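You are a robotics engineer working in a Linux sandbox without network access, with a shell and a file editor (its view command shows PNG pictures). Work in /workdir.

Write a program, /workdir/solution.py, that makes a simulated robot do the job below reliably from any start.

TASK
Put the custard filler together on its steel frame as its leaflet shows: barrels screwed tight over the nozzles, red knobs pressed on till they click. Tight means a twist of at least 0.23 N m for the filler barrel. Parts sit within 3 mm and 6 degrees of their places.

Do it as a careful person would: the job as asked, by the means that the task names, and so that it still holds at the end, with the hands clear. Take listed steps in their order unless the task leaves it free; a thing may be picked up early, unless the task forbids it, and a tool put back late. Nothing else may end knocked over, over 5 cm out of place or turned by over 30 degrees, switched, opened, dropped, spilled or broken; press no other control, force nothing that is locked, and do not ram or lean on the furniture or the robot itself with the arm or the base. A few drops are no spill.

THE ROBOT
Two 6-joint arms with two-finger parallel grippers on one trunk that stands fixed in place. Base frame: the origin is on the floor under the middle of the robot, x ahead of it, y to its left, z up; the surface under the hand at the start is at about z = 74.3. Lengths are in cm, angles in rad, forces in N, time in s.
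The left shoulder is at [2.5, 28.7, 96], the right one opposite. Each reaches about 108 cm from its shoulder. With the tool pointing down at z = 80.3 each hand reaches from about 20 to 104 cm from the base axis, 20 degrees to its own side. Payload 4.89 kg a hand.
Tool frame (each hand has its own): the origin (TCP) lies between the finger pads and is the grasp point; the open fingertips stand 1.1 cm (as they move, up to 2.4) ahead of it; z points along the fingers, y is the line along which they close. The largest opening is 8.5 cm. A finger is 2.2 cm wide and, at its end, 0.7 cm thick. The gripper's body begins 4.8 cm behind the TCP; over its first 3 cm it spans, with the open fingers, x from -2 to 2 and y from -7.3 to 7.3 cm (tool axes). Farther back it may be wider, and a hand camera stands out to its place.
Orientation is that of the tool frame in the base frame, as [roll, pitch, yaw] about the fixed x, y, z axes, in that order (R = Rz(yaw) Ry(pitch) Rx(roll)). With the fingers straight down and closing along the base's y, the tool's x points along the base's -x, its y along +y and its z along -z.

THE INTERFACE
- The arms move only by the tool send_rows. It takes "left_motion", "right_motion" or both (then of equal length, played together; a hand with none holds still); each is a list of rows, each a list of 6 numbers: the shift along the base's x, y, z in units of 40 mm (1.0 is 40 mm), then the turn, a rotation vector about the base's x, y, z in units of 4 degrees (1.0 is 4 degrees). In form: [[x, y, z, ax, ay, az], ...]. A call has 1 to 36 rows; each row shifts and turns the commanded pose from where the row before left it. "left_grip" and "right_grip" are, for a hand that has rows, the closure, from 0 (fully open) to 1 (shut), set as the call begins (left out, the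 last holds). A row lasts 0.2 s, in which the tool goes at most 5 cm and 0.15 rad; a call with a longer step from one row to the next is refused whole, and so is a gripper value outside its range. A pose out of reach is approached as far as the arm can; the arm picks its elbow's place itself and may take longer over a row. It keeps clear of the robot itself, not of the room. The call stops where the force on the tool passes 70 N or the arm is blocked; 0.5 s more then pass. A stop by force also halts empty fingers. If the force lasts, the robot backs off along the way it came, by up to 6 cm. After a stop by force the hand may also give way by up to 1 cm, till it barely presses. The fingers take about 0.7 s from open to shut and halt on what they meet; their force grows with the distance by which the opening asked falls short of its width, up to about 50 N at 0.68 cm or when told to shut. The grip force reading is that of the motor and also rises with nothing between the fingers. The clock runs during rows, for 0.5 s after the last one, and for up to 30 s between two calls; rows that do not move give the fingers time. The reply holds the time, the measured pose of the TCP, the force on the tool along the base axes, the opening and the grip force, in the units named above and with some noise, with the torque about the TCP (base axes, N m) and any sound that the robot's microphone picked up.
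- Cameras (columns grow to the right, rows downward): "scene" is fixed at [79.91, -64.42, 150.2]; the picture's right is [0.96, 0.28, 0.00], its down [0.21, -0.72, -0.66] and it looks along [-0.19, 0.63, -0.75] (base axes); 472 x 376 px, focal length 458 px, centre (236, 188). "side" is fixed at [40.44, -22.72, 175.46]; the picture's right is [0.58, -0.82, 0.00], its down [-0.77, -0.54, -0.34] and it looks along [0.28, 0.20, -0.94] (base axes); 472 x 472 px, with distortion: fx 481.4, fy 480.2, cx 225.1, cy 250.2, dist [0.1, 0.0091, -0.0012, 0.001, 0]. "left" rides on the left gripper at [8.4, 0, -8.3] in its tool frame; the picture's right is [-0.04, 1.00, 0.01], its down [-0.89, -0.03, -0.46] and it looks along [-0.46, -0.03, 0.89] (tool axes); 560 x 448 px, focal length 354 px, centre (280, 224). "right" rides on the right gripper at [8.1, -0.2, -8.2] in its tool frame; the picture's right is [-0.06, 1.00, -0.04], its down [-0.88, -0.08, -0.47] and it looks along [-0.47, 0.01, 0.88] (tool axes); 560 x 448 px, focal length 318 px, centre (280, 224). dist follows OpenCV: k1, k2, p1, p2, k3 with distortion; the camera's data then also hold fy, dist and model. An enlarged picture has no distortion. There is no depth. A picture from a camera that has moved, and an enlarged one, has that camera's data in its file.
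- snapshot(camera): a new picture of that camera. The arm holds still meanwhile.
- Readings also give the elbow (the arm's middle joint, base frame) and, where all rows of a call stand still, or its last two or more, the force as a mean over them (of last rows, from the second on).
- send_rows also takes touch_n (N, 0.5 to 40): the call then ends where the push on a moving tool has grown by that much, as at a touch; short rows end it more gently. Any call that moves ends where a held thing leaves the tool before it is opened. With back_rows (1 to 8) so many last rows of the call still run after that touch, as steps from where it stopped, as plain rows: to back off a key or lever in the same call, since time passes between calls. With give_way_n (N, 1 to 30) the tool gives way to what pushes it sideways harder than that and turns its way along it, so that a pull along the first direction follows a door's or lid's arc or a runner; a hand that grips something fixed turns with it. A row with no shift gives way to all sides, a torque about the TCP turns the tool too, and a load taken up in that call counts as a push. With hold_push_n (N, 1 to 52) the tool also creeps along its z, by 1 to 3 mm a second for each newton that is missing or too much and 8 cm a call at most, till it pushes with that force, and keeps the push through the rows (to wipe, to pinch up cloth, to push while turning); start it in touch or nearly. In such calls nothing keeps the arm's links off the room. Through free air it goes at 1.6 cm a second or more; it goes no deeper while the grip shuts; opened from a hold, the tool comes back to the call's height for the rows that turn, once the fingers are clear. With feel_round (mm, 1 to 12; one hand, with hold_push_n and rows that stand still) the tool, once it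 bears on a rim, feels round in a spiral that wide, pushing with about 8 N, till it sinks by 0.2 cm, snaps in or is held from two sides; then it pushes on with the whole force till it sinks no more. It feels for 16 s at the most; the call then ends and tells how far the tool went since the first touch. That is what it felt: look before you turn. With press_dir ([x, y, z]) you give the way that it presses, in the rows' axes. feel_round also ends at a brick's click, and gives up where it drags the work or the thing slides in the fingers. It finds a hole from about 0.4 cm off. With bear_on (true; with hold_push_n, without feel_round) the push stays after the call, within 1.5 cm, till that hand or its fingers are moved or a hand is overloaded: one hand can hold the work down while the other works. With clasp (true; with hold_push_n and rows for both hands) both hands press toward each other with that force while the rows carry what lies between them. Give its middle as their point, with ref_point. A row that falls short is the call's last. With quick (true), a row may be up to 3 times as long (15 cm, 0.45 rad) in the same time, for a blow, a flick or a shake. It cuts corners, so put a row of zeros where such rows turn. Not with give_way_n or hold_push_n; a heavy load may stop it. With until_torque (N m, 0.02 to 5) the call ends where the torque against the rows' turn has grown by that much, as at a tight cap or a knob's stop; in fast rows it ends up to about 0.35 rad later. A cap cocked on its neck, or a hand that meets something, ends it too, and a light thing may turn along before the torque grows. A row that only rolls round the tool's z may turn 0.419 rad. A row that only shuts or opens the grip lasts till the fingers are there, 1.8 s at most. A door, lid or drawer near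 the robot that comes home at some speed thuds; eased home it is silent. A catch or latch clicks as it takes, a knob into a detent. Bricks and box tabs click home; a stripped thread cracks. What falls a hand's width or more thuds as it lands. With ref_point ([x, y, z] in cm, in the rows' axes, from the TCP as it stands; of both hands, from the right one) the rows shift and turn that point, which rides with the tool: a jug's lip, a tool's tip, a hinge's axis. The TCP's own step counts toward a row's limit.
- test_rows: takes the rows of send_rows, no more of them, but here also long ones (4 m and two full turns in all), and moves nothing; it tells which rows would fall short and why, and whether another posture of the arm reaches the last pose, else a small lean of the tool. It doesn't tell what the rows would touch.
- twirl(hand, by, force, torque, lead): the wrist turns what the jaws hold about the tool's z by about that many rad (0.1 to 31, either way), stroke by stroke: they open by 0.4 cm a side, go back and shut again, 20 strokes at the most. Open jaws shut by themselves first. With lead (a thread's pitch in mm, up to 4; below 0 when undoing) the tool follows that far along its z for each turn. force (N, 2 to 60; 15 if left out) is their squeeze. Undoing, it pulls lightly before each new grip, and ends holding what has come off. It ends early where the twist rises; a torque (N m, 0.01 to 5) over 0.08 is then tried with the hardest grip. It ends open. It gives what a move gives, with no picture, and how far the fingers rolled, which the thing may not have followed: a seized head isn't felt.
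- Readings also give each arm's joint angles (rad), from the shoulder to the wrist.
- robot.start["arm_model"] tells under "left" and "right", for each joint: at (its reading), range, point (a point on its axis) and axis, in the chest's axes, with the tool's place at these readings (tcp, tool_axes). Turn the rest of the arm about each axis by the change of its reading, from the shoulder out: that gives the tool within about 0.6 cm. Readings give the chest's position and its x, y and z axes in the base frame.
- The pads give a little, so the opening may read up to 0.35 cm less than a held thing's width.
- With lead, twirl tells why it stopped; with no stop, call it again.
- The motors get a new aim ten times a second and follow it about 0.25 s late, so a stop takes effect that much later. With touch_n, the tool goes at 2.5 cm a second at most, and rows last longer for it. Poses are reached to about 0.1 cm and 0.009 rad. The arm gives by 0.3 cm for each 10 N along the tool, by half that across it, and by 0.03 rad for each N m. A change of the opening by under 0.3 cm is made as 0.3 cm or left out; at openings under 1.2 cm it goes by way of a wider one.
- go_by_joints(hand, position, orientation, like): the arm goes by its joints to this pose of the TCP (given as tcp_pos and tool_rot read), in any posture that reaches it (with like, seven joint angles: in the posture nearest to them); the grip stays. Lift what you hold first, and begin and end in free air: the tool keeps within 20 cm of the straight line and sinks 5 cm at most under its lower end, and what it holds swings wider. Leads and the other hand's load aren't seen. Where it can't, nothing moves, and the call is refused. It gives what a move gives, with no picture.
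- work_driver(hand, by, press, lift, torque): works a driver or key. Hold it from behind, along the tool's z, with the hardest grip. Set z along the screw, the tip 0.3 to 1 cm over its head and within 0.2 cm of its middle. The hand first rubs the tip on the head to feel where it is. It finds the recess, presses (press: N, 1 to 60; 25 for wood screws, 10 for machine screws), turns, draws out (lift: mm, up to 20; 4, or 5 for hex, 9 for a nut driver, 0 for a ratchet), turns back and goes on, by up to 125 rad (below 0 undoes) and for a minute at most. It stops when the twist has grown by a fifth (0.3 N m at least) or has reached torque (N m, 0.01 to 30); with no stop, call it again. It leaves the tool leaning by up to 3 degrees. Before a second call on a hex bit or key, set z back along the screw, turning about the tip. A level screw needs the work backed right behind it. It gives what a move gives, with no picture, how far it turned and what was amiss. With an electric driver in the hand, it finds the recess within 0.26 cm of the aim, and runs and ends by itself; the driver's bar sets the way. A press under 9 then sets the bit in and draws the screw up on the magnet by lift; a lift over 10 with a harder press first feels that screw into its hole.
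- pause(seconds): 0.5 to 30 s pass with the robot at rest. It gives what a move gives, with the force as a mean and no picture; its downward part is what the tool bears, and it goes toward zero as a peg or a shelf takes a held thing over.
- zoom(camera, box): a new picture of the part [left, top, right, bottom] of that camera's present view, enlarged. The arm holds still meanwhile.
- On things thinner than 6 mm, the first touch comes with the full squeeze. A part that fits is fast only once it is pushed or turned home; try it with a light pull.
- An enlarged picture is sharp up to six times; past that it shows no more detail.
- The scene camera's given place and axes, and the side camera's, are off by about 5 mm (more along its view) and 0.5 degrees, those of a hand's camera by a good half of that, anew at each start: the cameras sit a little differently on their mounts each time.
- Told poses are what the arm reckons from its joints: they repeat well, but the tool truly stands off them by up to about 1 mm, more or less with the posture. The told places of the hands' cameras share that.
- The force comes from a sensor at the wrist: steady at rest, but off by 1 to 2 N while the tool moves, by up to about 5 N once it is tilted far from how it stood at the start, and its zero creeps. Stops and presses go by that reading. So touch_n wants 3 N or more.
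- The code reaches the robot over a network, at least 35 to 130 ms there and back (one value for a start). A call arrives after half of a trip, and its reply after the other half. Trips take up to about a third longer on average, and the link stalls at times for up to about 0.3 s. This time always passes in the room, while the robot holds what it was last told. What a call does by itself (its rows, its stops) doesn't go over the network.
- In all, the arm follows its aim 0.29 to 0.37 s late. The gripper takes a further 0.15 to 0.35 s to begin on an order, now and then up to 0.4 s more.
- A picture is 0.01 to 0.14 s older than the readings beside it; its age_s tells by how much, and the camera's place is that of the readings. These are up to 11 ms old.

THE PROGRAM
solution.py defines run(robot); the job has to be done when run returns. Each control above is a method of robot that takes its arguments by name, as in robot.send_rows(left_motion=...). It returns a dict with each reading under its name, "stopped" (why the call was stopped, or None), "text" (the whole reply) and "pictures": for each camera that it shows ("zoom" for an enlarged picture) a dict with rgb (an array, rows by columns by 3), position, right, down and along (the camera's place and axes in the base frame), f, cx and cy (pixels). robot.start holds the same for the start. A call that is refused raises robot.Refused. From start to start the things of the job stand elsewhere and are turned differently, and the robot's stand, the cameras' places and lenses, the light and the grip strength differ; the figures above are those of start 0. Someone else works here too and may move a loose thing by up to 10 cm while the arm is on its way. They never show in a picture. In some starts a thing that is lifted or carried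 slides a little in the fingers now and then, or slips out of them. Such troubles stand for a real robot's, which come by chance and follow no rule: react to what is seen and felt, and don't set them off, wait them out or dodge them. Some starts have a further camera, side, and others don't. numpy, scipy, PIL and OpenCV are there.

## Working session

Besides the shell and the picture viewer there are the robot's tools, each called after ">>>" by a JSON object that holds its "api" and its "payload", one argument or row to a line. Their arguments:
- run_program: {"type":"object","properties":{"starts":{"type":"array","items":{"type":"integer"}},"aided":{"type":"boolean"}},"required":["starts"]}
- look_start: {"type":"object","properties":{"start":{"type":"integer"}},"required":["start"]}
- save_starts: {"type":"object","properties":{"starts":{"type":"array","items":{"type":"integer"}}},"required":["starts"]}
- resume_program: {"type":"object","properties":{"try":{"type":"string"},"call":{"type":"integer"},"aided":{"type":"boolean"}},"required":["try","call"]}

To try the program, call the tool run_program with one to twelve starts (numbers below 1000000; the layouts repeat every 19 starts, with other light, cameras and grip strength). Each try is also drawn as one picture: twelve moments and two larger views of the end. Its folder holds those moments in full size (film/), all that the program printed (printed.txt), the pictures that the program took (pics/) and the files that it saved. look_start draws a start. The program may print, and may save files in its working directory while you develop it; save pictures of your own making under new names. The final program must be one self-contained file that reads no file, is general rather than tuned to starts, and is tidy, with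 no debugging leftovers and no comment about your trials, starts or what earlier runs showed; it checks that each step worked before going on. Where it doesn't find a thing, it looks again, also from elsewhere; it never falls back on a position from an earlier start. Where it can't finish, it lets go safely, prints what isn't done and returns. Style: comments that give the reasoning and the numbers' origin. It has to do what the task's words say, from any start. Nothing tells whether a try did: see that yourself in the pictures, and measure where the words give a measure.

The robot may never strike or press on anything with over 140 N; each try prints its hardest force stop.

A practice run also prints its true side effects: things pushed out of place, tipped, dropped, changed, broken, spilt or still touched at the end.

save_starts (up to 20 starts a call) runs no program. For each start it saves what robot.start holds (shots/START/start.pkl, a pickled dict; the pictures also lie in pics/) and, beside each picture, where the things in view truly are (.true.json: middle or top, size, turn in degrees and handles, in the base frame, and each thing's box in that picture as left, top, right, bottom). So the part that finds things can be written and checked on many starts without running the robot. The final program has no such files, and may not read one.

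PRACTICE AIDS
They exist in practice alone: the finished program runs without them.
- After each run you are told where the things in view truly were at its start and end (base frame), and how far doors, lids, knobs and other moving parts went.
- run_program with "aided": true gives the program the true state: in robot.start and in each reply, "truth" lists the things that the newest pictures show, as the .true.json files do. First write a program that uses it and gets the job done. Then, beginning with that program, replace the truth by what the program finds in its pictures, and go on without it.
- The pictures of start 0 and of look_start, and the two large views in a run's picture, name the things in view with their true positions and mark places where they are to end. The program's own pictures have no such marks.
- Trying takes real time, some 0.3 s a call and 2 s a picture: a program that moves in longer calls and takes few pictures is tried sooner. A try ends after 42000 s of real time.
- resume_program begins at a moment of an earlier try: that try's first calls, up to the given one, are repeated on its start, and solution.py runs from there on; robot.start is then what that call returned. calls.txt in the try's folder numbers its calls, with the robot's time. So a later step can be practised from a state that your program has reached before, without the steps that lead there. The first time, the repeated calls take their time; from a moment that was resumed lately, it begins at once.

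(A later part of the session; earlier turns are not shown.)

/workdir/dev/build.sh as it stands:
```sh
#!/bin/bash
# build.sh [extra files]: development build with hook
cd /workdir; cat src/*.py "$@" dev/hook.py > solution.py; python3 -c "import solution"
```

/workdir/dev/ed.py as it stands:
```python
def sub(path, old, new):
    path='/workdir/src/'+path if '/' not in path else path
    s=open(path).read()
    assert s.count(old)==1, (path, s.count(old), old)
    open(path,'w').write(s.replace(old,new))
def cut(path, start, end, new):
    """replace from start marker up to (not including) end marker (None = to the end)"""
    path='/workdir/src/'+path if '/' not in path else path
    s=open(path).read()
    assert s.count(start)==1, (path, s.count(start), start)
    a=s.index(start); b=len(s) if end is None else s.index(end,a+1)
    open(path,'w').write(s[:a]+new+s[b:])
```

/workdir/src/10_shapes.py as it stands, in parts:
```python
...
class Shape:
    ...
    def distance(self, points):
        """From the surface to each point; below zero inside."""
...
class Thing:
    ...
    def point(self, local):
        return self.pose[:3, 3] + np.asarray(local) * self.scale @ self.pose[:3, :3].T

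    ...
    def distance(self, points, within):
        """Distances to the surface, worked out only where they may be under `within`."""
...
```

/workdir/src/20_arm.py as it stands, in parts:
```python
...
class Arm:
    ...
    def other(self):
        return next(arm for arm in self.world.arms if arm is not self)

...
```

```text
truly, at the start (base frame, cm): push bar middle [61.5, 6.1, 76.4], turned -79.0 degrees; steel nozzle middle [65.0, 22.5, 76.8], turned 89.0 degrees; white piston middle [68.9, 17.2, 79.2], turned -91.0 degrees; steel nozzle middle [50.5, 12.9, 76.8], turned 12.0 degrees; white piston middle [80.5, 10.2, 79.2], turned 87.0 degrees; steel nozzle middle [55.9, 16.4, 76.8], turned 28.0 degrees; white piston middle [50.0, -13.9, 79.2], turned -124.0 degrees; filler barrel middle [50.9, 41.1, 76.6], turned -12.0 degrees; red knob middle [55.1, -4.5, 75.5], turned -4.0 degrees; filler barrel middle [83.1, 19.2, 76.6], turned -145.0 degrees; red knob middle [50.4, 6.3, 75.5], turned 58.0 degrees; filler barrel middle [75.7, 36.7, 76.6], turned 25.0 degrees; red knob middle [64.8, -8.4, 75.5], turned 157.0 degrees; small nylon mould middle [57.2, -20.5, 76.2], turned -78.0 degrees; nozzle rack middle [72.6, 28.1, 76.0], turned -105.0 degrees; bar rest middle [61.5, 6.1, 75.2], turned -79.0 degrees
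truly, at the end (base frame, cm): push bar middle [61.5, 6.1, 76.4], turned -79.0 degrees; steel nozzle middle [65.0, 22.5, 76.8], turned 89.0 degrees; white piston middle [68.9, 17.2, 79.2], turned -91.0 degrees; steel nozzle middle [50.5, 12.9, 76.8], turned 12.0 degrees; white piston middle [80.5, 10.2, 79.2], turned 87.0 degrees; steel nozzle middle [55.9, 16.4, 76.8], turned 28.0 degrees; white piston middle [50.0, -13.9, 79.2], turned -124.0 degrees; filler barrel middle [50.9, 41.1, 76.6], turned -12.0 degrees; red knob middle [55.1, -4.5, 75.5], turned -4.0 degrees; filler barrel middle [83.1, 19.2, 76.6], turned -145.0 degrees; red knob middle [50.4, 6.3, 75.5], turned 58.0 degrees; filler barrel middle [75.7, 36.7, 76.6], turned 25.0 degrees; red knob middle [64.8, -8.4, 75.5], turned 157.0 degrees
Traceback (most recent call last):
  File "solution.py", line 1866, in run
    try: _run(spy)
         ~~~~^^^^^
  File "solution.py", line 1758, in run
    job.assemble()
    ~~~~~~~~~~~~^^
  File "solution.py", line 1740, in assemble
    step()
    ~~~~^^
  File "solution.py", line 1793, in <lambda>
    old = getattr(cls, name); setattr(cls, name, lambda *a, **k: f(old, *a, **k))
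                                                                 ~^^^^^^^^^^^^^^
  File "solution.py", line 1802, in _f
    old(job); w = job.world; _likes()
    ~~~^^^^^
  File "solution.py", line 1466, in survey
    world.find_leaflet(views)
    ~~~~~~~~~~~~~~~~~~^^^^^^^
  File "solution.py", line 1177, in find_leaflet
    self.search([models], spots, views, 1)
    ~~~~~~~~~~~^^^^^^^^^^^^^^^^^^^^^^^^^^^
  File "solution.py", line 1161, in search
    if len(doubtful) < patience and has_room(guess):
                                    ~~~~~~~~^^^^^^^
  File "solution.py", line 1153, in has_room
    return len(self.things) < goal and not any(thing.overlaps(other) for other in self.solids())
                                           ~~~^^^^^^^^^^^^^^^^^^^^^^^^^^^^^^^^^^^^^^^^^^^^^^^^^^
  File "solution.py", line 1153, in <genexpr>
    return len(self.things) < goal and not any(thing.overlaps(other) for other in self.solids())
                                               ~~~~~~~~~~~~~~^^^^^^^
  File "solution.py", line 310, in overlaps
    return apart < 0.8 or min(self.distance(other.bulk, 0).min(), other.distance(self.bulk, 0).min()) < -0.25
                                            ^^^^^^^^^^
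AttributeError: 'Thing' object has no attribute 'bulk'

start 204: the program crashed; ended at 110 s after 78 calls; force stops 0; side effects: none; picture: runs/015_start204/film.png
truly, at the start (base frame, cm): push bar middle [58.2, 15.4, 77.0], turned -128.0 degrees; steel nozzle middle [60.1, 39.1, 77.3], turned 140.0 degrees; white piston middle [47.1, 10.1, 79.8], turned -113.0 degrees; steel nozzle middle [75.6, -0.5, 77.3], turned 60.0 degrees; white piston middle [83.9, -15.4, 79.8], turned -144.0 degrees; steel nozzle middle [78.3, 13.0, 77.3], turned -113.0 degrees; white piston middle [67.2, -6.6, 79.8], turned -53.0 degrees; filler barrel middle [71.9, 45.1, 77.1], turned 114.0 degrees; red knob middle [67.7, -15.8, 76.0], turned 148.0 degrees; filler barrel middle [77.2, 37.8, 77.1], turned 17.0 degrees; red knob middle [54.5, -6.3, 76.0], turned 14.0 degrees; filler barrel middle [81.1, 22.0, 77.1], turned 96.0 degrees; red knob middle [52.6, 3.4, 76.0], turned -138.0 degrees; nozzle rack middle [63.2, 28.6, 76.5], turned -92.0 degrees; small nylon mould middle [54.6, -18.7, 76.6], turned -141.0 degrees; bar rest middle [59.1, 15.7, 75.7], turned -101.0 degrees
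truly, at the end (base frame, cm): push bar middle [58.2, 15.4, 77.0], turned -128.0 degrees; steel nozzle middle [60.1, 39.1, 77.3], turned 140.0 degrees; white piston middle [47.1, 10.1, 79.8], turned -113.0 degrees; steel nozzle middle [75.6, -0.5, 77.3], turned 60.0 degrees; white piston middle [83.9, -15.4, 79.8], turned -144.0 degrees; steel nozzle middle [78.3, 13.0, 77.3], turned -113.0 degrees; white piston middle [67.2, -6.6, 79.8], turned -53.0 degrees; filler barrel middle [71.9, 45.1, 77.1], turned 114.0 degrees; red knob middle [67.7, -15.8, 76.0], turned 148.0 degrees; filler barrel middle [77.2, 37.8, 77.1], turned 17.0 degrees; red knob middle [54.5, -6.3, 76.0], turned 14.0 degrees; filler barrel middle [81.1, 22.0, 77.1], turned 96.0 degrees; red knob middle [52.6, 3.4, 76.0], turned -138.0 degrees
Traceback (most recent call last):
  File "solution.py", line 1866, in run
    try: _run(spy)
         ~~~~^^^^^
  File "solution.py", line 1758, in run
    job.assemble()
    ~~~~~~~~~~~~^^
  File "solution.py", line 1740, in assemble
    step()
    ~~~~^^
  File "solution.py", line 1793, in <lambda>
    old = getattr(cls, name); setattr(cls, name, lambda *a, **k: f(old, *a, **k))
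                                                                 ~^^^^^^^^^^^^^^
  File "solution.py", line 1802, in _f
    old(job); w = job.world; _likes()
    ~~~^^^^^
  File "solution.py", line 1466, in survey
    world.find_leaflet(views)
    ~~~~~~~~~~~~~~~~~~^^^^^^^
  File "solution.py", line 1177, in find_leaflet
    self.search([models], spots, views, 1)
    ~~~~~~~~~~~^^^^^^^^^^^^^^^^^^^^^^^^^^^
  File "solution.py", line 1161, in search
    if len(doubtful) < patience and has_room(guess):
                                    ~~~~~~~~^^^^^^^
  File "solution.py", line 1153, in has_room
    return len(self.things) < goal and not any(thing.overlaps(other) for other in self.solids())
                                           ~~~^^^^^^^^^^^^^^^^^^^^^^^^^^^^^^^^^^^^^^^^^^^^^^^^^^
  File "solution.py", line 1153, in <genexpr>
    return len(self.things) < goal and not any(thing.overlaps(other) for other in self.solids())
                                               ~~~~~~~~~~~~~~^^^^^^^
  File "solution.py", line 310, in overlaps
    return apart < 0.8 or min(self.distance(other.bulk, 0).min(), other.distance(self.bulk, 0).min()) < -0.25
                                            ^^^^^^^^^^
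AttributeError: 'Thing' object has no attribute 'bulk'

start 205: the program crashed; ended at 111 s after 78 calls; force stops 0; side effects: none; picture: runs/015_start205/film.png
truly, at the start (base frame, cm): push bar middle [64.9, 14.9, 76.7], turned -88.0 degrees; steel nozzle middle [53.6, 31.1, 77.0], turned 58.0 degrees; white piston middle [84.0, -1.9, 79.3], turned 99.0 degrees; steel nozzle middle [66.7, -8.5, 77.0], turned -46.0 degrees; white piston middle [47.6, 17.6, 79.3], turned 112.0 degrees; steel nozzle middle [89.5, 23.8, 77.0], turned 165.0 degrees; white piston middle [48.5, -6.7, 79.3], turned 30.0 degrees; filler barrel middle [70.6, 46.2, 76.7], turned -108.0 degrees; red knob middle [77.4, -18.5, 75.7], turned 99.0 degrees; filler barrel middle [51.9, 7.0, 76.7], turned 16.0 degrees; red knob middle [59.2, -2.6, 75.7], turned -145.0 degrees; filler barrel middle [50.7, 41.8, 76.7], turned 40.0 degrees; red knob middle [68.2, -12.1, 75.7], turned 111.0 degrees; small nylon mould middle [60.8, -29.2, 76.5], turned -52.0 degrees; small nylon mould middle [69.2, -33.8, 76.5], turned -93.0 degrees; steel ejector pin middle [67.2, -42.7, 77.1], turned -81.0 degrees
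truly, at the end (base frame, cm): push bar middle [64.9, 14.9, 76.7], turned -88.0 degrees; steel nozzle middle [53.6, 31.1, 77.0], turned 58.0 degrees; white piston middle [84.0, -1.9, 79.3], turned 99.0 degrees; steel nozzle middle [66.7, -8.5, 77.0], turned -46.0 degrees; white piston middle [47.6, 17.6, 79.3], turned 112.0 degrees; steel nozzle middle [89.5, 23.8, 77.0], turned 165.0 degrees; white piston middle [48.5, -6.7, 79.3], turned 30.0 degrees; filler barrel middle [70.6, 46.2, 76.7], turned -108.0 degrees; red knob middle [77.4, -18.5, 75.7], turned 99.0 degrees; filler barrel middle [51.9, 7.0, 76.7], turned 16.0 degrees; red knob middle [59.2, -2.6, 75.7], turned -145.0 degrees; filler barrel middle [50.7, 41.8, 76.7], turned 40.0 degrees; red knob middle [68.2, -12.1, 75.7], turned 111.0 degrees
Traceback (most recent call last):
  File "solution.py", line 1866, in run
    try: _run(spy)
         ~~~~^^^^^
  File "solution.py", line 1758, in run
    job.assemble()
    ~~~~~~~~~~~~^^
  File "solution.py", line 1740, in assemble
    step()
    ~~~~^^
  File "solution.py", line 1793, in <lambda>
    old = getattr(cls, name); setattr(cls, name, lambda *a, **k: f(old, *a, **k))
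                                                                 ~^^^^^^^^^^^^^^
  File "solution.py", line 1802, in _f
    old(job); w = job.world; _likes()
    ~~~^^^^^
  File "solution.py", line 1466, in survey
    world.find_leaflet(views)
    ~~~~~~~~~~~~~~~~~~^^^^^^^
  File "solution.py", line 1177, in find_leaflet
    self.search([models], spots, views, 1)
    ~~~~~~~~~~~^^^^^^^^^^^^^^^^^^^^^^^^^^^
  File "solution.py", line 1161, in search
    if len(doubtful) < patience and has_room(guess):
                                    ~~~~~~~~^^^^^^^
  File "solution.py", line 1153, in has_room
    return len(self.things) < goal and not any(thing.overlaps(other) for other in self.solids())
                                           ~~~^^^^^^^^^^^^^^^^^^^^^^^^^^^^^^^^^^^^^^^^^^^^^^^^^^
  File "solution.py", line 1153, in <genexpr>
    return len(self.things) < goal and not any(thing.overlaps(other) for other in self.solids())
                                               ~~~~~~~~~~~~~~^^^^^^^
  File "solution.py", line 310, in overlaps
    return apart < 0.8 or min(self.distance(other.bulk, 0).min(), other.distance(self.bulk, 0).min()) < -0.25
                                            ^^^^^^^^^^
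AttributeError: 'Thing' object has no attribute 'bulk'

start 207: the program crashed; ended at 114 s after 79 calls; force stops 0; side effects: none; picture: runs/015_start207/film.png
truly, at the start (base frame, cm): push bar middle [64.2, 31.3, 76.8], turned -106.0 degrees; steel nozzle middle [67.7, 5.0, 77.1], turned 53.0 degrees; white piston middle [51.9, 17.3, 79.5], turned -154.0 degrees; steel nozzle middle [93.3, 44.3, 77.1], turned -15.0 degrees; white piston middle [86.8, 23.5, 79.5], turned -45.0 degrees; steel nozzle middle [91.2, 35.8, 77.1], turned 59.0 degrees; white piston middle [63.9, 10.6, 79.5], turned 165.0 degrees; filler barrel middle [80.6, 59.8, 76.8], turned 150.0 degrees; red knob middle [87.2, 19.2, 75.8], turned 164.0 degrees; filler barrel middle [88.3, 51.8, 76.8], turned 18.0 degrees; red knob middle [78.1, 12.7, 75.8], turned 159.0 degrees; filler barrel middle [56.4, 42.5, 76.8], turned 1.0 degrees; red knob middle [84.1, 30.8, 75.8], turned 136.0 degrees; small nylon mould middle [56.6, -7.3, 76.5], turned -67.0 degrees; small nylon mould middle [61.5, -14.9, 76.5], turned -99.0 degrees; small nylon mould middle [72.2, -4.3, 76.5], turned -93.0 degrees
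truly, at the end (base frame, cm): push bar middle [64.2, 31.3, 76.8], turned -106.0 degrees; steel nozzle middle [67.7, 5.0, 77.1], turned 53.0 degrees; white piston middle [51.9, 17.3, 79.5], turned -154.0 degrees; steel nozzle middle [93.3, 44.3, 77.1], turned -15.0 degrees; white piston middle [86.8, 23.5, 79.5], turned -45.0 degrees; steel nozzle middle [91.2, 35.8, 77.1], turned 59.0 degrees; white piston middle [63.9, 10.6, 79.5], turned 165.0 degrees; filler barrel middle [80.6, 59.8, 76.8], turned 150.0 degrees; red knob middle [87.2, 19.2, 75.8], turned 164.0 degrees; filler barrel middle [88.3, 51.8, 76.8], turned 18.0 degrees; red knob middle [78.1, 12.7, 75.8], turned 159.0 degrees; filler barrel middle [56.4, 42.5, 76.8], turned 1.0 degrees; red knob middle [84.1, 30.8, 75.8], turned 136.0 degrees
Traceback (most recent call last):
  File "solution.py", line 1866, in run
    try: _run(spy)
         ~~~~^^^^^
  File "solution.py", line 1758, in run
    job.assemble()
    ~~~~~~~~~~~~^^
  File "solution.py", line 1740, in assemble
    step()
    ~~~~^^
  File "solution.py", line 1793, in <lambda>
    old = getattr(cls, name); setattr(cls, name, lambda *a, **k: f(old, *a, **k))
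                                                                 ~^^^^^^^^^^^^^^
  File "solution.py", line 1802, in _f
    old(job); w = job.world; _likes()
    ~~~^^^^^
  File "solution.py", line 1466, in survey
    world.find_leaflet(views)
    ~~~~~~~~~~~~~~~~~~^^^^^^^
  File "solution.py", line 1177, in find_leaflet
    self.search([models], spots, views, 1)
    ~~~~~~~~~~~^^^^^^^^^^^^^^^^^^^^^^^^^^^
  File "solution.py", line 1161, in search
    if len(doubtful) < patience and has_room(guess):
                                    ~~~~~~~~^^^^^^^
  File "solution.py", line 1153, in has_room
    return len(self.things) < goal and not any(thing.overlaps(other) for other in self.solids())
                                           ~~~^^^^^^^^^^^^^^^^^^^^^^^^^^^^^^^^^^^^^^^^^^^^^^^^^^
  File "solution.py", line 1153, in <genexpr>
    return len(self.things) < goal and not any(thing.overlaps(other) for other in self.solids())
                                               ~~~~~~~~~~~~~~^^^^^^^
  File "solution.py", line 310, in overlaps
    return apart < 0.8 or min(self.distance(other.bulk, 0).min(), other.distance(self.bulk, 0).min()) < -0.25
                                            ^^^^^^^^^^
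AttributeError: 'Thing' object has no attribute 'bulk'

start 206: the program crashed; ended at 110 s after 78 calls; force stops 0; side effects: none; picture: runs/015_start206/film.png
truly, at the start (base frame, cm): push bar middle [57.2, 10.3, 75.7], turned -82.0 degrees; steel nozzle middle [78.4, 10.0, 75.9], turned 15.0 degrees; white piston middle [65.8, 6.2, 78.4], turned 140.0 degrees; steel nozzle middle [84.0, 4.6, 75.9], turned 35.0 degrees; white piston middle [78.6, -4.7, 78.4], turned -82.0 degrees; steel nozzle middle [50.4, 19.3, 75.9], turned 45.0 degrees; white piston middle [84.3, 14.0, 78.4], turned -93.0 degrees; filler barrel middle [54.1, 35.2, 75.7], turned -109.0 degrees; red knob middle [61.6, -15.6, 74.7], turned 111.0 degrees; filler barrel middle [84.1, 22.2, 75.7], turned 157.0 degrees; red knob middle [69.9, -11.8, 74.7], turned 9.0 degrees; filler barrel middle [70.0, 35.2, 75.7], turned -97.0 degrees; red knob middle [52.4, 4.6, 74.7], turned -140.0 degrees; nozzle rack middle [70.2, 25.9, 75.2], turned -91.0 degrees; small nylon mould middle [66.9, -22.0, 75.3], turned -117.0 degrees; bar rest middle [59.1, 9.0, 74.4], turned -96.0 degrees
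truly, at the end (base frame, cm): push bar middle [57.2, 10.3, 75.7], turned -82.0 degrees; steel nozzle middle [78.4, 10.0, 75.9], turned 15.0 degrees; white piston middle [65.8, 6.2, 78.4], turned 140.0 degrees; steel nozzle middle [84.0, 4.6, 75.9], turned 35.0 degrees; white piston middle [78.6, -4.7, 78.4], turned -82.0 degrees; steel nozzle middle [50.4, 19.3, 75.9], turned 45.0 degrees; white piston middle [84.3, 14.0, 78.4], turned -93.0 degrees; filler barrel middle [54.1, 35.2, 75.7], turned -109.0 degrees; red knob middle [61.6, -15.6, 74.7], turned 111.0 degrees; filler barrel middle [84.1, 22.2, 75.7], turned 157.0 degrees; red knob middle [69.9, -11.8, 74.7], turned 9.0 degrees; filler barrel middle [70.0, 35.2, 75.7], turned -97.0 degrees; red knob middle [52.4, 4.6, 74.7], turned -140.0 degrees
Traceback (most recent call last):
  File "solution.py", line 1866, in run
    try: _run(spy)
         ~~~~^^^^^
  File "solution.py", line 1758, in run
    job.assemble()
    ~~~~~~~~~~~~^^
  File "solution.py", line 1740, in assemble
    step()
    ~~~~^^
  File "solution.py", line 1793, in <lambda>
    old = getattr(cls, name); setattr(cls, name, lambda *a, **k: f(old, *a, **k))
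                                                                 ~^^^^^^^^^^^^^^
  File "solution.py", line 1802, in _f
    old(job); w = job.world; _likes()
    ~~~^^^^^
  File "solution.py", line 1466, in survey
    world.find_leaflet(views)
    ~~~~~~~~~~~~~~~~~~^^^^^^^
  File "solution.py", line 1177, in find_leaflet
    self.search([models], spots, views, 1)
    ~~~~~~~~~~~^^^^^^^^^^^^^^^^^^^^^^^^^^^
  File "solution.py", line 1161, in search
    if len(doubtful) < patience and has_room(guess):
                                    ~~~~~~~~^^^^^^^
  File "solution.py", line 1153, in has_room
    return len(self.things) < goal and not any(thing.overlaps(other) for other in self.solids())
                                           ~~~^^^^^^^^^^^^^^^^^^^^^^^^^^^^^^^^^^^^^^^^^^^^^^^^^^
  File "solution.py", line 1153, in <genexpr>
    return len(self.things) < goal and not any(thing.overlaps(other) for other in self.solids())
                                               ~~~~~~~~~~~~~~^^^^^^^
  File "solution.py", line 310, in overlaps
    return apart < 0.8 or min(self.distance(other.bulk, 0).min(), other.distance(self.bulk, 0).min()) < -0.25
                                            ^^^^^^^^^^
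AttributeError: 'Thing' object has no attribute 'bulk'

start 209: the program crashed; ended at 117 s after 78 calls; force stops 0; side effects: none; picture: runs/015_start209/film.png
truly, at the start (base frame, cm): push bar middle [62.0, -3.9, 76.4], turned -109.0 degrees; steel nozzle middle [68.7, -20.6, 76.6], turned -10.0 degrees; white piston middle [51.2, -17.4, 79.0], turned -41.0 degrees; steel nozzle middle [48.8, -9.6, 76.6], turned -12.0 degrees; white piston middle [79.4, -18.2, 79.0], turned -101.0 degrees; steel nozzle middle [76.8, 20.6, 76.6], turned -72.0 degrees; white piston middle [79.4, -12.3, 79.0], turned 135.0 degrees; filler barrel middle [58.5, 19.3, 76.4], turned 125.0 degrees; red knob middle [62.0, 12.7, 75.3], turned 157.0 degrees; filler barrel middle [92.2, 12.1, 76.4], turned 12.0 degrees; red knob middle [76.1, -27.8, 75.3], turned -17.0 degrees; filler barrel middle [80.8, 0.5, 76.4], turned 50.0 degrees; red knob middle [49.6, -27.5, 75.3], turned -71.0 degrees; small nylon mould middle [56.1, -34.6, 76.1], turned -86.0 degrees; nozzle rack middle [73.9, 13.8, 75.9], turned -127.0 degrees; small nylon mould middle [66.1, -36.6, 76.1], turned -120.0 degrees
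truly, at the end (base frame, cm): push bar middle [62.0, -3.9, 76.4], turned -109.0 degrees; steel nozzle middle [68.7, -20.6, 76.6], turned -10.0 degrees; white piston middle [51.2, -17.4, 79.0], turned -41.0 degrees; steel nozzle middle [48.8, -9.6, 76.6], turned -12.0 degrees; white piston middle [79.4, -18.2, 79.0], turned -101.0 degrees; steel nozzle middle [76.8, 20.6, 76.6], turned -72.0 degrees; white piston middle [79.4, -12.3, 79.0], turned 135.0 degrees; filler barrel middle [58.5, 19.3, 76.4], turned 125.0 degrees; red knob middle [62.0, 12.7, 75.3], turned 157.0 degrees; filler barrel middle [92.2, 12.1, 76.4], turned 12.0 degrees; red knob middle [76.1, -27.8, 75.3], turned -17.0 degrees; filler barrel middle [80.8, 0.5, 76.4], turned 50.0 degrees; red knob middle [49.6, -27.5, 75.3], turned -71.0 degrees
Traceback (most recent call last):
  File "solution.py", line 1866, in run
    try: _run(spy)
         ~~~~^^^^^
  File "solution.py", line 1758, in run
    job.assemble()
    ~~~~~~~~~~~~^^
  File "solution.py", line 1740, in assemble
    step()
    ~~~~^^
  File "solution.py", line 1793, in <lambda>
    old = getattr(cls, name); setattr(cls, name, lambda *a, **k: f(old, *a, **k))
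                                                                 ~^^^^^^^^^^^^^^
  File "solution.py", line 1802, in _f
    old(job); w = job.world; _likes()
    ~~~^^^^^
  File "solution.py", line 1466, in survey
    world.find_leaflet(views)
    ~~~~~~~~~~~~~~~~~~^^^^^^^
  File "solution.py", line 1177, in find_leaflet
    self.search([models], spots, views, 1)
    ~~~~~~~~~~~^^^^^^^^^^^^^^^^^^^^^^^^^^^
  File "solution.py", line 1161, in search
    if len(doubtful) < patience and has_room(guess):
                                    ~~~~~~~~^^^^^^^
  File "solution.py", line 1153, in has_room
    return len(self.things) < goal and not any(thing.overlaps(other) for other in self.solids())
                                           ~~~^^^^^^^^^^^^^^^^^^^^^^^^^^^^^^^^^^^^^^^^^^^^^^^^^^
  File "solution.py", line 1153, in <genexpr>
    return len(self.things) < goal and not any(thing.overlaps(other) for other in self.solids())
                                               ~~~~~~~~~~~~~~^^^^^^^
  File "solution.py", line 310, in overlaps
    return apart < 0.8 or min(self.distance(other.bulk, 0).min(), other.distance(self.bulk, 0).min()) < -0.25
                                            ^^^^^^^^^^
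AttributeError: 'Thing' object has no attribute 'bulk'

start 210: the program crashed; ended at 117 s after 78 calls; force stops 0; side effects: none; picture: runs/015_start210/film.png
truly, at the start (base frame, cm): push bar middle [66.4, 1.8, 76.5], turned -121.0 degrees; steel nozzle middle [67.8, 35.6, 76.7], turned -41.0 degrees; white piston middle [87.1, 20.8, 79.2], turned -179.0 degrees; steel nozzle middle [67.6, 16.1, 76.7], turned -175.0 degrees; white piston middle [74.6, -11.6, 79.2], turned -60.0 degrees; steel nozzle middle [60.1, 23.8, 76.7], turned -52.0 degrees; white piston middle [51.0, -3.7, 79.2], turned -19.0 degrees; filler barrel middle [56.0, 2.8, 76.5], turned -50.0 degrees; red knob middle [63.8, -11.9, 75.4], turned 4.0 degrees; filler barrel middle [85.7, 7.4, 76.5], turned -2.0 degrees; red knob middle [78.1, -14.9, 75.4], turned -178.0 degrees; filler barrel middle [97.4, 42.4, 76.5], turned -10.0 degrees; red knob middle [88.1, -8.3, 75.4], turned 67.0 degrees; small nylon mould middle [59.0, -24.8, 76.2], turned -108.0 degrees; small nylon mould middle [68.0, -22.3, 76.2], turned -102.0 degrees; small nylon mould middle [61.1, -34.3, 76.2], turned -85.0 degrees
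truly, at the end (base frame, cm): push bar middle [66.4, 1.8, 76.5], turned -121.0 degrees; steel nozzle middle [67.8, 35.6, 76.7], turned -41.0 degrees; white piston middle [87.1, 20.8, 79.2], turned -179.0 degrees; steel nozzle middle [67.6, 16.1, 76.7], turned -175.0 degrees; white piston middle [74.6, -11.6, 79.2], turned -60.0 degrees; steel nozzle middle [60.1, 23.8, 76.7], turned -52.0 degrees; white piston middle [51.0, -3.7, 79.2], turned -19.0 degrees; filler barrel middle [56.0, 2.8, 76.5], turned -50.0 degrees; red knob middle [63.8, -11.9, 75.4], turned 4.0 degrees; filler barrel middle [85.7, 7.4, 76.5], turned -2.0 degrees; red knob middle [78.1, -14.9, 75.4], turned -178.0 degrees; filler barrel middle [97.4, 42.4, 76.5], turned -10.0 degrees; red knob middle [88.1, -8.3, 75.4], turned 67.0 degrees
Traceback (most recent call last):
  File "solution.py", line 1866, in run
    try: _run(spy)
         ~~~~^^^^^
  File "solution.py", line 1758, in run
    job.assemble()
    ~~~~~~~~~~~~^^
  File "solution.py", line 1740, in assemble
    step()
    ~~~~^^
  File "solution.py", line 1793, in <lambda>
    old = getattr(cls, name); setattr(cls, name, lambda *a, **k: f(old, *a, **k))
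                                                                 ~^^^^^^^^^^^^^^
  File "solution.py", line 1802, in _f
    old(job); w = job.world; _likes()
    ~~~^^^^^
  File "solution.py", line 1466, in survey
    world.find_leaflet(views)
    ~~~~~~~~~~~~~~~~~~^^^^^^^
  File "solution.py", line 1177, in find_leaflet
    self.search([models], spots, views, 1)
    ~~~~~~~~~~~^^^^^^^^^^^^^^^^^^^^^^^^^^^
  File "solution.py", line 1161, in search
    if len(doubtful) < patience and has_room(guess):
                                    ~~~~~~~~^^^^^^^
  File "solution.py", line 1153, in has_room
    return len(self.things) < goal and not any(thing.overlaps(other) for other in self.solids())
                                           ~~~^^^^^^^^^^^^^^^^^^^^^^^^^^^^^^^^^^^^^^^^^^^^^^^^^^
  File "solution.py", line 1153, in <genexpr>
    return len(self.things) < goal and not any(thing.overlaps(other) for other in self.solids())
                                               ~~~~~~~~~~~~~~^^^^^^^
  File "solution.py", line 310, in overlaps
    return apart < 0.8 or min(self.distance(other.bulk, 0).min(), other.distance(self.bulk, 0).min()) < -0.25
                                            ^^^^^^^^^^
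AttributeError: 'Thing' object has no attribute 'bulk'

start 212: the program crashed; ended at 110 s after 78 calls; force stops 0; side effects: none; picture: runs/015_start212/film.png
truly, at the start (base frame, cm): push bar middle [59.3, 31.8, 76.1], turned -85.0 degrees; steel nozzle middle [45.1, 37.2, 76.4], turned 77.0 degrees; white piston middle [77.3, 32.0, 78.9], turned 159.0 degrees; steel nozzle middle [72.1, 32.0, 76.4], turned 26.0 degrees; white piston middle [78.7, 40.4, 78.9], turned -84.0 degrees; steel nozzle middle [65.2, 62.1, 76.4], turned 66.0 degrees; white piston middle [76.5, 25.3, 78.9], turned -171.0 degrees; filler barrel middle [56.8, 58.4, 76.2], turned 62.0 degrees; red knob middle [65.3, 16.2, 75.1], turned -7.0 degrees; filler barrel middle [40.6, 26.1, 76.2], turned -106.0 degrees; red knob middle [73.7, 9.7, 75.1], turned 92.0 degrees; filler barrel middle [40.3, 50.4, 76.2], turned -127.0 degrees; red knob middle [52.6, 7.3, 75.1], turned -117.0 degrees; small nylon mould middle [63.5, 2.2, 75.7], turned -67.0 degrees; nozzle rack middle [60.9, 48.4, 76.0], turned -93.0 degrees; small nylon mould middle [70.8, -1.7, 75.7], turned -82.0 degrees
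truly, at the end (base frame, cm): push bar middle [59.3, 31.8, 76.1], turned -85.0 degrees; steel nozzle middle [45.1, 37.2, 76.4], turned 77.0 degrees; white piston middle [77.3, 32.0, 78.9], turned 159.0 degrees; steel nozzle middle [72.1, 32.0, 76.4], turned 26.0 degrees; white piston middle [78.7, 40.4, 78.9], turned -84.0 degrees; steel nozzle middle [65.2, 62.1, 76.4], turned 66.0 degrees; white piston middle [76.5, 25.3, 78.9], turned -171.0 degrees; filler barrel middle [56.8, 58.4, 76.2], turned 62.0 degrees; red knob middle [65.3, 16.2, 75.1], turned -7.0 degrees; filler barrel middle [40.6, 26.1, 76.2], turned -106.0 degrees; red knob middle [73.7, 9.7, 75.1], turned 92.0 degrees; filler barrel middle [40.3, 50.4, 76.2], turned -127.0 degrees; red knob middle [52.6, 7.3, 75.1], turned -117.0 degrees
Traceback (most recent call last):
  File "solution.py", line 1866, in run
    try: _run(spy)
         ~~~~^^^^^
  File "solution.py", line 1758, in run
    job.assemble()
    ~~~~~~~~~~~~^^
  File "solution.py", line 1740, in assemble
    step()
    ~~~~^^
  File "solution.py", line 1793, in <lambda>
    old = getattr(cls, name); setattr(cls, name, lambda *a, **k: f(old, *a, **k))
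                                                                 ~^^^^^^^^^^^^^^
  File "solution.py", line 1802, in _f
    old(job); w = job.world; _likes()
    ~~~^^^^^
  File "solution.py", line 1466, in survey
    world.find_leaflet(views)
    ~~~~~~~~~~~~~~~~~~^^^^^^^
  File "solution.py", line 1177, in find_leaflet
    self.search([models], spots, views, 1)
    ~~~~~~~~~~~^^^^^^^^^^^^^^^^^^^^^^^^^^^
  File "solution.py", line 1161, in search
    if len(doubtful) < patience and has_room(guess):
                                    ~~~~~~~~^^^^^^^
  File "solution.py", line 1153, in has_room
    return len(self.things) < goal and not any(thing.overlaps(other) for other in self.solids())
                                           ~~~^^^^^^^^^^^^^^^^^^^^^^^^^^^^^^^^^^^^^^^^^^^^^^^^^^
  File "solution.py", line 1153, in <genexpr>
    return len(self.things) < goal and not any(thing.overlaps(other) for other in self.solids())
                                               ~~~~~~~~~~~~~~^^^^^^^
  File "solution.py", line 310, in overlaps
    return apart < 0.8 or min(self.distance(other.bulk, 0).min(), other.distance(self.bulk, 0).min()) < -0.25
                                            ^^^^^^^^^^
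AttributeError: 'Thing' object has no attribute 'bulk'

start 214: the program crashed; ended at 112 s after 78 calls; force stops 0; side effects: none; picture: runs/015_start214/film.png
truly, at the start (base frame, cm): push bar middle [50.1, 10.8, 76.4], turned -92.0 degrees; steel nozzle middle [50.3, 48.7, 76.8], turned -172.0 degrees; white piston middle [66.7, -1.4, 79.3], turned 82.0 degrees; steel nozzle middle [59.9, 23.0, 76.9], turned -8.0 degrees; white piston middle [60.2, 13.8, 79.3], turned 23.0 degrees; steel nozzle middle [60.6, 34.3, 76.8], turned 146.0 degrees; white piston middle [71.8, 4.0, 79.3], turned 99.0 degrees; filler barrel middle [65.7, 53.4, 76.6], turned -164.0 degrees; red knob middle [58.8, -0.7, 75.5], turned -87.0 degrees; filler barrel middle [74.1, 23.6, 76.6], turned -6.0 degrees; red knob middle [79.3, -3.1, 75.5], turned -170.0 degrees; filler barrel middle [38.3, 38.5, 76.6], turned -156.0 degrees; red knob middle [68.9, 13.5, 75.5], turned 162.0 degrees; nozzle rack middle [62.8, 38.8, 76.1], turned -62.0 degrees; small nylon mould middle [63.3, -13.9, 76.1], turned -32.0 degrees; small nylon mould middle [48.6, -17.5, 76.1], turned -124.0 degrees
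truly, at the end (base frame, cm): push bar middle [50.1, 10.8, 76.4], turned -92.0 degrees; steel nozzle middle [50.3, 48.7, 76.8], turned -172.0 degrees; white piston middle [66.7, -1.4, 79.3], turned 82.0 degrees; steel nozzle middle [59.9, 23.0, 76.9], turned -8.0 degrees; white piston middle [60.2, 13.8, 79.3], turned 23.0 degrees; steel nozzle middle [60.6, 34.3, 76.8], turned 146.0 degrees; white piston middle [71.8, 4.0, 79.3], turned 99.0 degrees; filler barrel middle [65.7, 53.4, 76.6], turned -164.0 degrees; red knob middle [58.8, -0.7, 75.5], turned -87.0 degrees; filler barrel middle [74.1, 23.6, 76.6], turned -6.0 degrees; red knob middle [79.3, -3.1, 75.5], turned -170.0 degrees; filler barrel middle [38.3, 38.5, 76.6], turned -156.0 degrees; red knob middle [68.9, 13.5, 75.5], turned 162.0 degrees
Traceback (most recent call last):
  File "solution.py", line 1866, in run
    try: _run(spy)
         ~~~~^^^^^
  File "solution.py", line 1758, in run
    job.assemble()
    ~~~~~~~~~~~~^^
  File "solution.py", line 1740, in assemble
    step()
    ~~~~^^
  File "solution.py", line 1793, in <lambda>
    old = getattr(cls, name); setattr(cls, name, lambda *a, **k: f(old, *a, **k))
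                                                                 ~^^^^^^^^^^^^^^
  File "solution.py", line 1802, in _f
    old(job); w = job.world; _likes()
    ~~~^^^^^
  File "solution.py", line 1466, in survey
    world.find_leaflet(views)
    ~~~~~~~~~~~~~~~~~~^^^^^^^
  File "solution.py", line 1177, in find_leaflet
    self.search([models], spots, views, 1)
    ~~~~~~~~~~~^^^^^^^^^^^^^^^^^^^^^^^^^^^
  File "solution.py", line 1161, in search
    if len(doubtful) < patience and has_room(guess):
                                    ~~~~~~~~^^^^^^^
  File "solution.py", line 1153, in has_room
    return len(self.things) < goal and not any(thing.overlaps(other) for other in self.solids())
                                           ~~~^^^^^^^^^^^^^^^^^^^^^^^^^^^^^^^^^^^^^^^^^^^^^^^^^^
  File "solution.py", line 1153, in <genexpr>
    return len(self.things) < goal and not any(thing.overlaps(other) for other in self.solids())
                                               ~~~~~~~~~~~~~~^^^^^^^
  File "solution.py", line 310, in overlaps
    return apart < 0.8 or min(self.distance(other.bulk, 0).min(), other.distance(self.bulk, 0).min()) < -0.25
                                            ^^^^^^^^^^
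AttributeError: 'Thing' object has no attribute 'bulk'
```

```bash
cd /workdir/dev && cat > /tmp/e5.py <<'EOF'
from ed import *
sub('10_shapes.py', '''        return apart < 0.8 or min(self.distance(other.bulk, 0).min(), other.distance(self.bulk, 0).min()) < -0.25''',
'''        return apart < 0.8 or any(a.distance(b.point(b.shape.bulk), 0).min() < -0.25
                                  for a, b in ((self, other), (other, self)))''')
EOF
PYTHONPATH=. python /tmp/e5.py; cd .. && dev/build.sh; cd dev; (python t11.py 013_start1 015_start{194,196,200,202,204,205} 2>&1 | tail -8 & python t11.py 015_start{207,206,209,210,212,214} 2>&1 | tail -8; wait) | sed 's/frame \[[^]]*\]//; s/ MB.*//'
```

```text
015_start207  0.95 missing {} [(0.31, 'mould'), (0.51, 'rest'), (8.68, 'mould')]
015_start206  0.94 missing {} [(0.18, 'mould'), (0.23, 'mould'), (8.04, 'mould')]
015_start209  0.93 missing {} [(0.13, 'nozzle'), (0.15, 'mould'), (0.2, 'rest')]
015_start210  0.97 missing {} [(0.28, 'mould'), (0.3, 'mould'), (9.56, 'mould')]
015_start212  0.93 missing {'rest': 1} [(0.19, 'mould'), (0.2, 'mould'), (0.22, 'mould')]
015_start214  0.95 missing {} [(0.2, 'mould'), (0.27, 'mould'), (0.54, 'rest')]
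013_start1  0.96 missing {} [(0.29, 'barrel'), (0.31, 'mould'), (0.37, 'mould')]
015_start194  0.97 missing {} [(0.17, 'mould'), (0.22, 'mould'), (0.22, 'rest')]
015_start196  0.94 missing {'rest': 1} [(0.15, 'mould'), (0.16, 'rack'), (0.24, 'mould')]
015_start200  0.94 missing {} [(0.18, 'mould'), (0.19, 'mould'), (0.27, 'mould')]
015_start202  0.95 missing {} [(0.21, 'rest'), (0.22, 'mould'), (9.89, 'mould')]
015_start204  0.97 missing {} [(0.1, 'rest'), (0.11, 'barrel'), (9.75, 'mould')]
015_start205  0.96 missing {} [(0.23, 'rest'), (0.3, 'mould'), (9.04, 'mould')]
```

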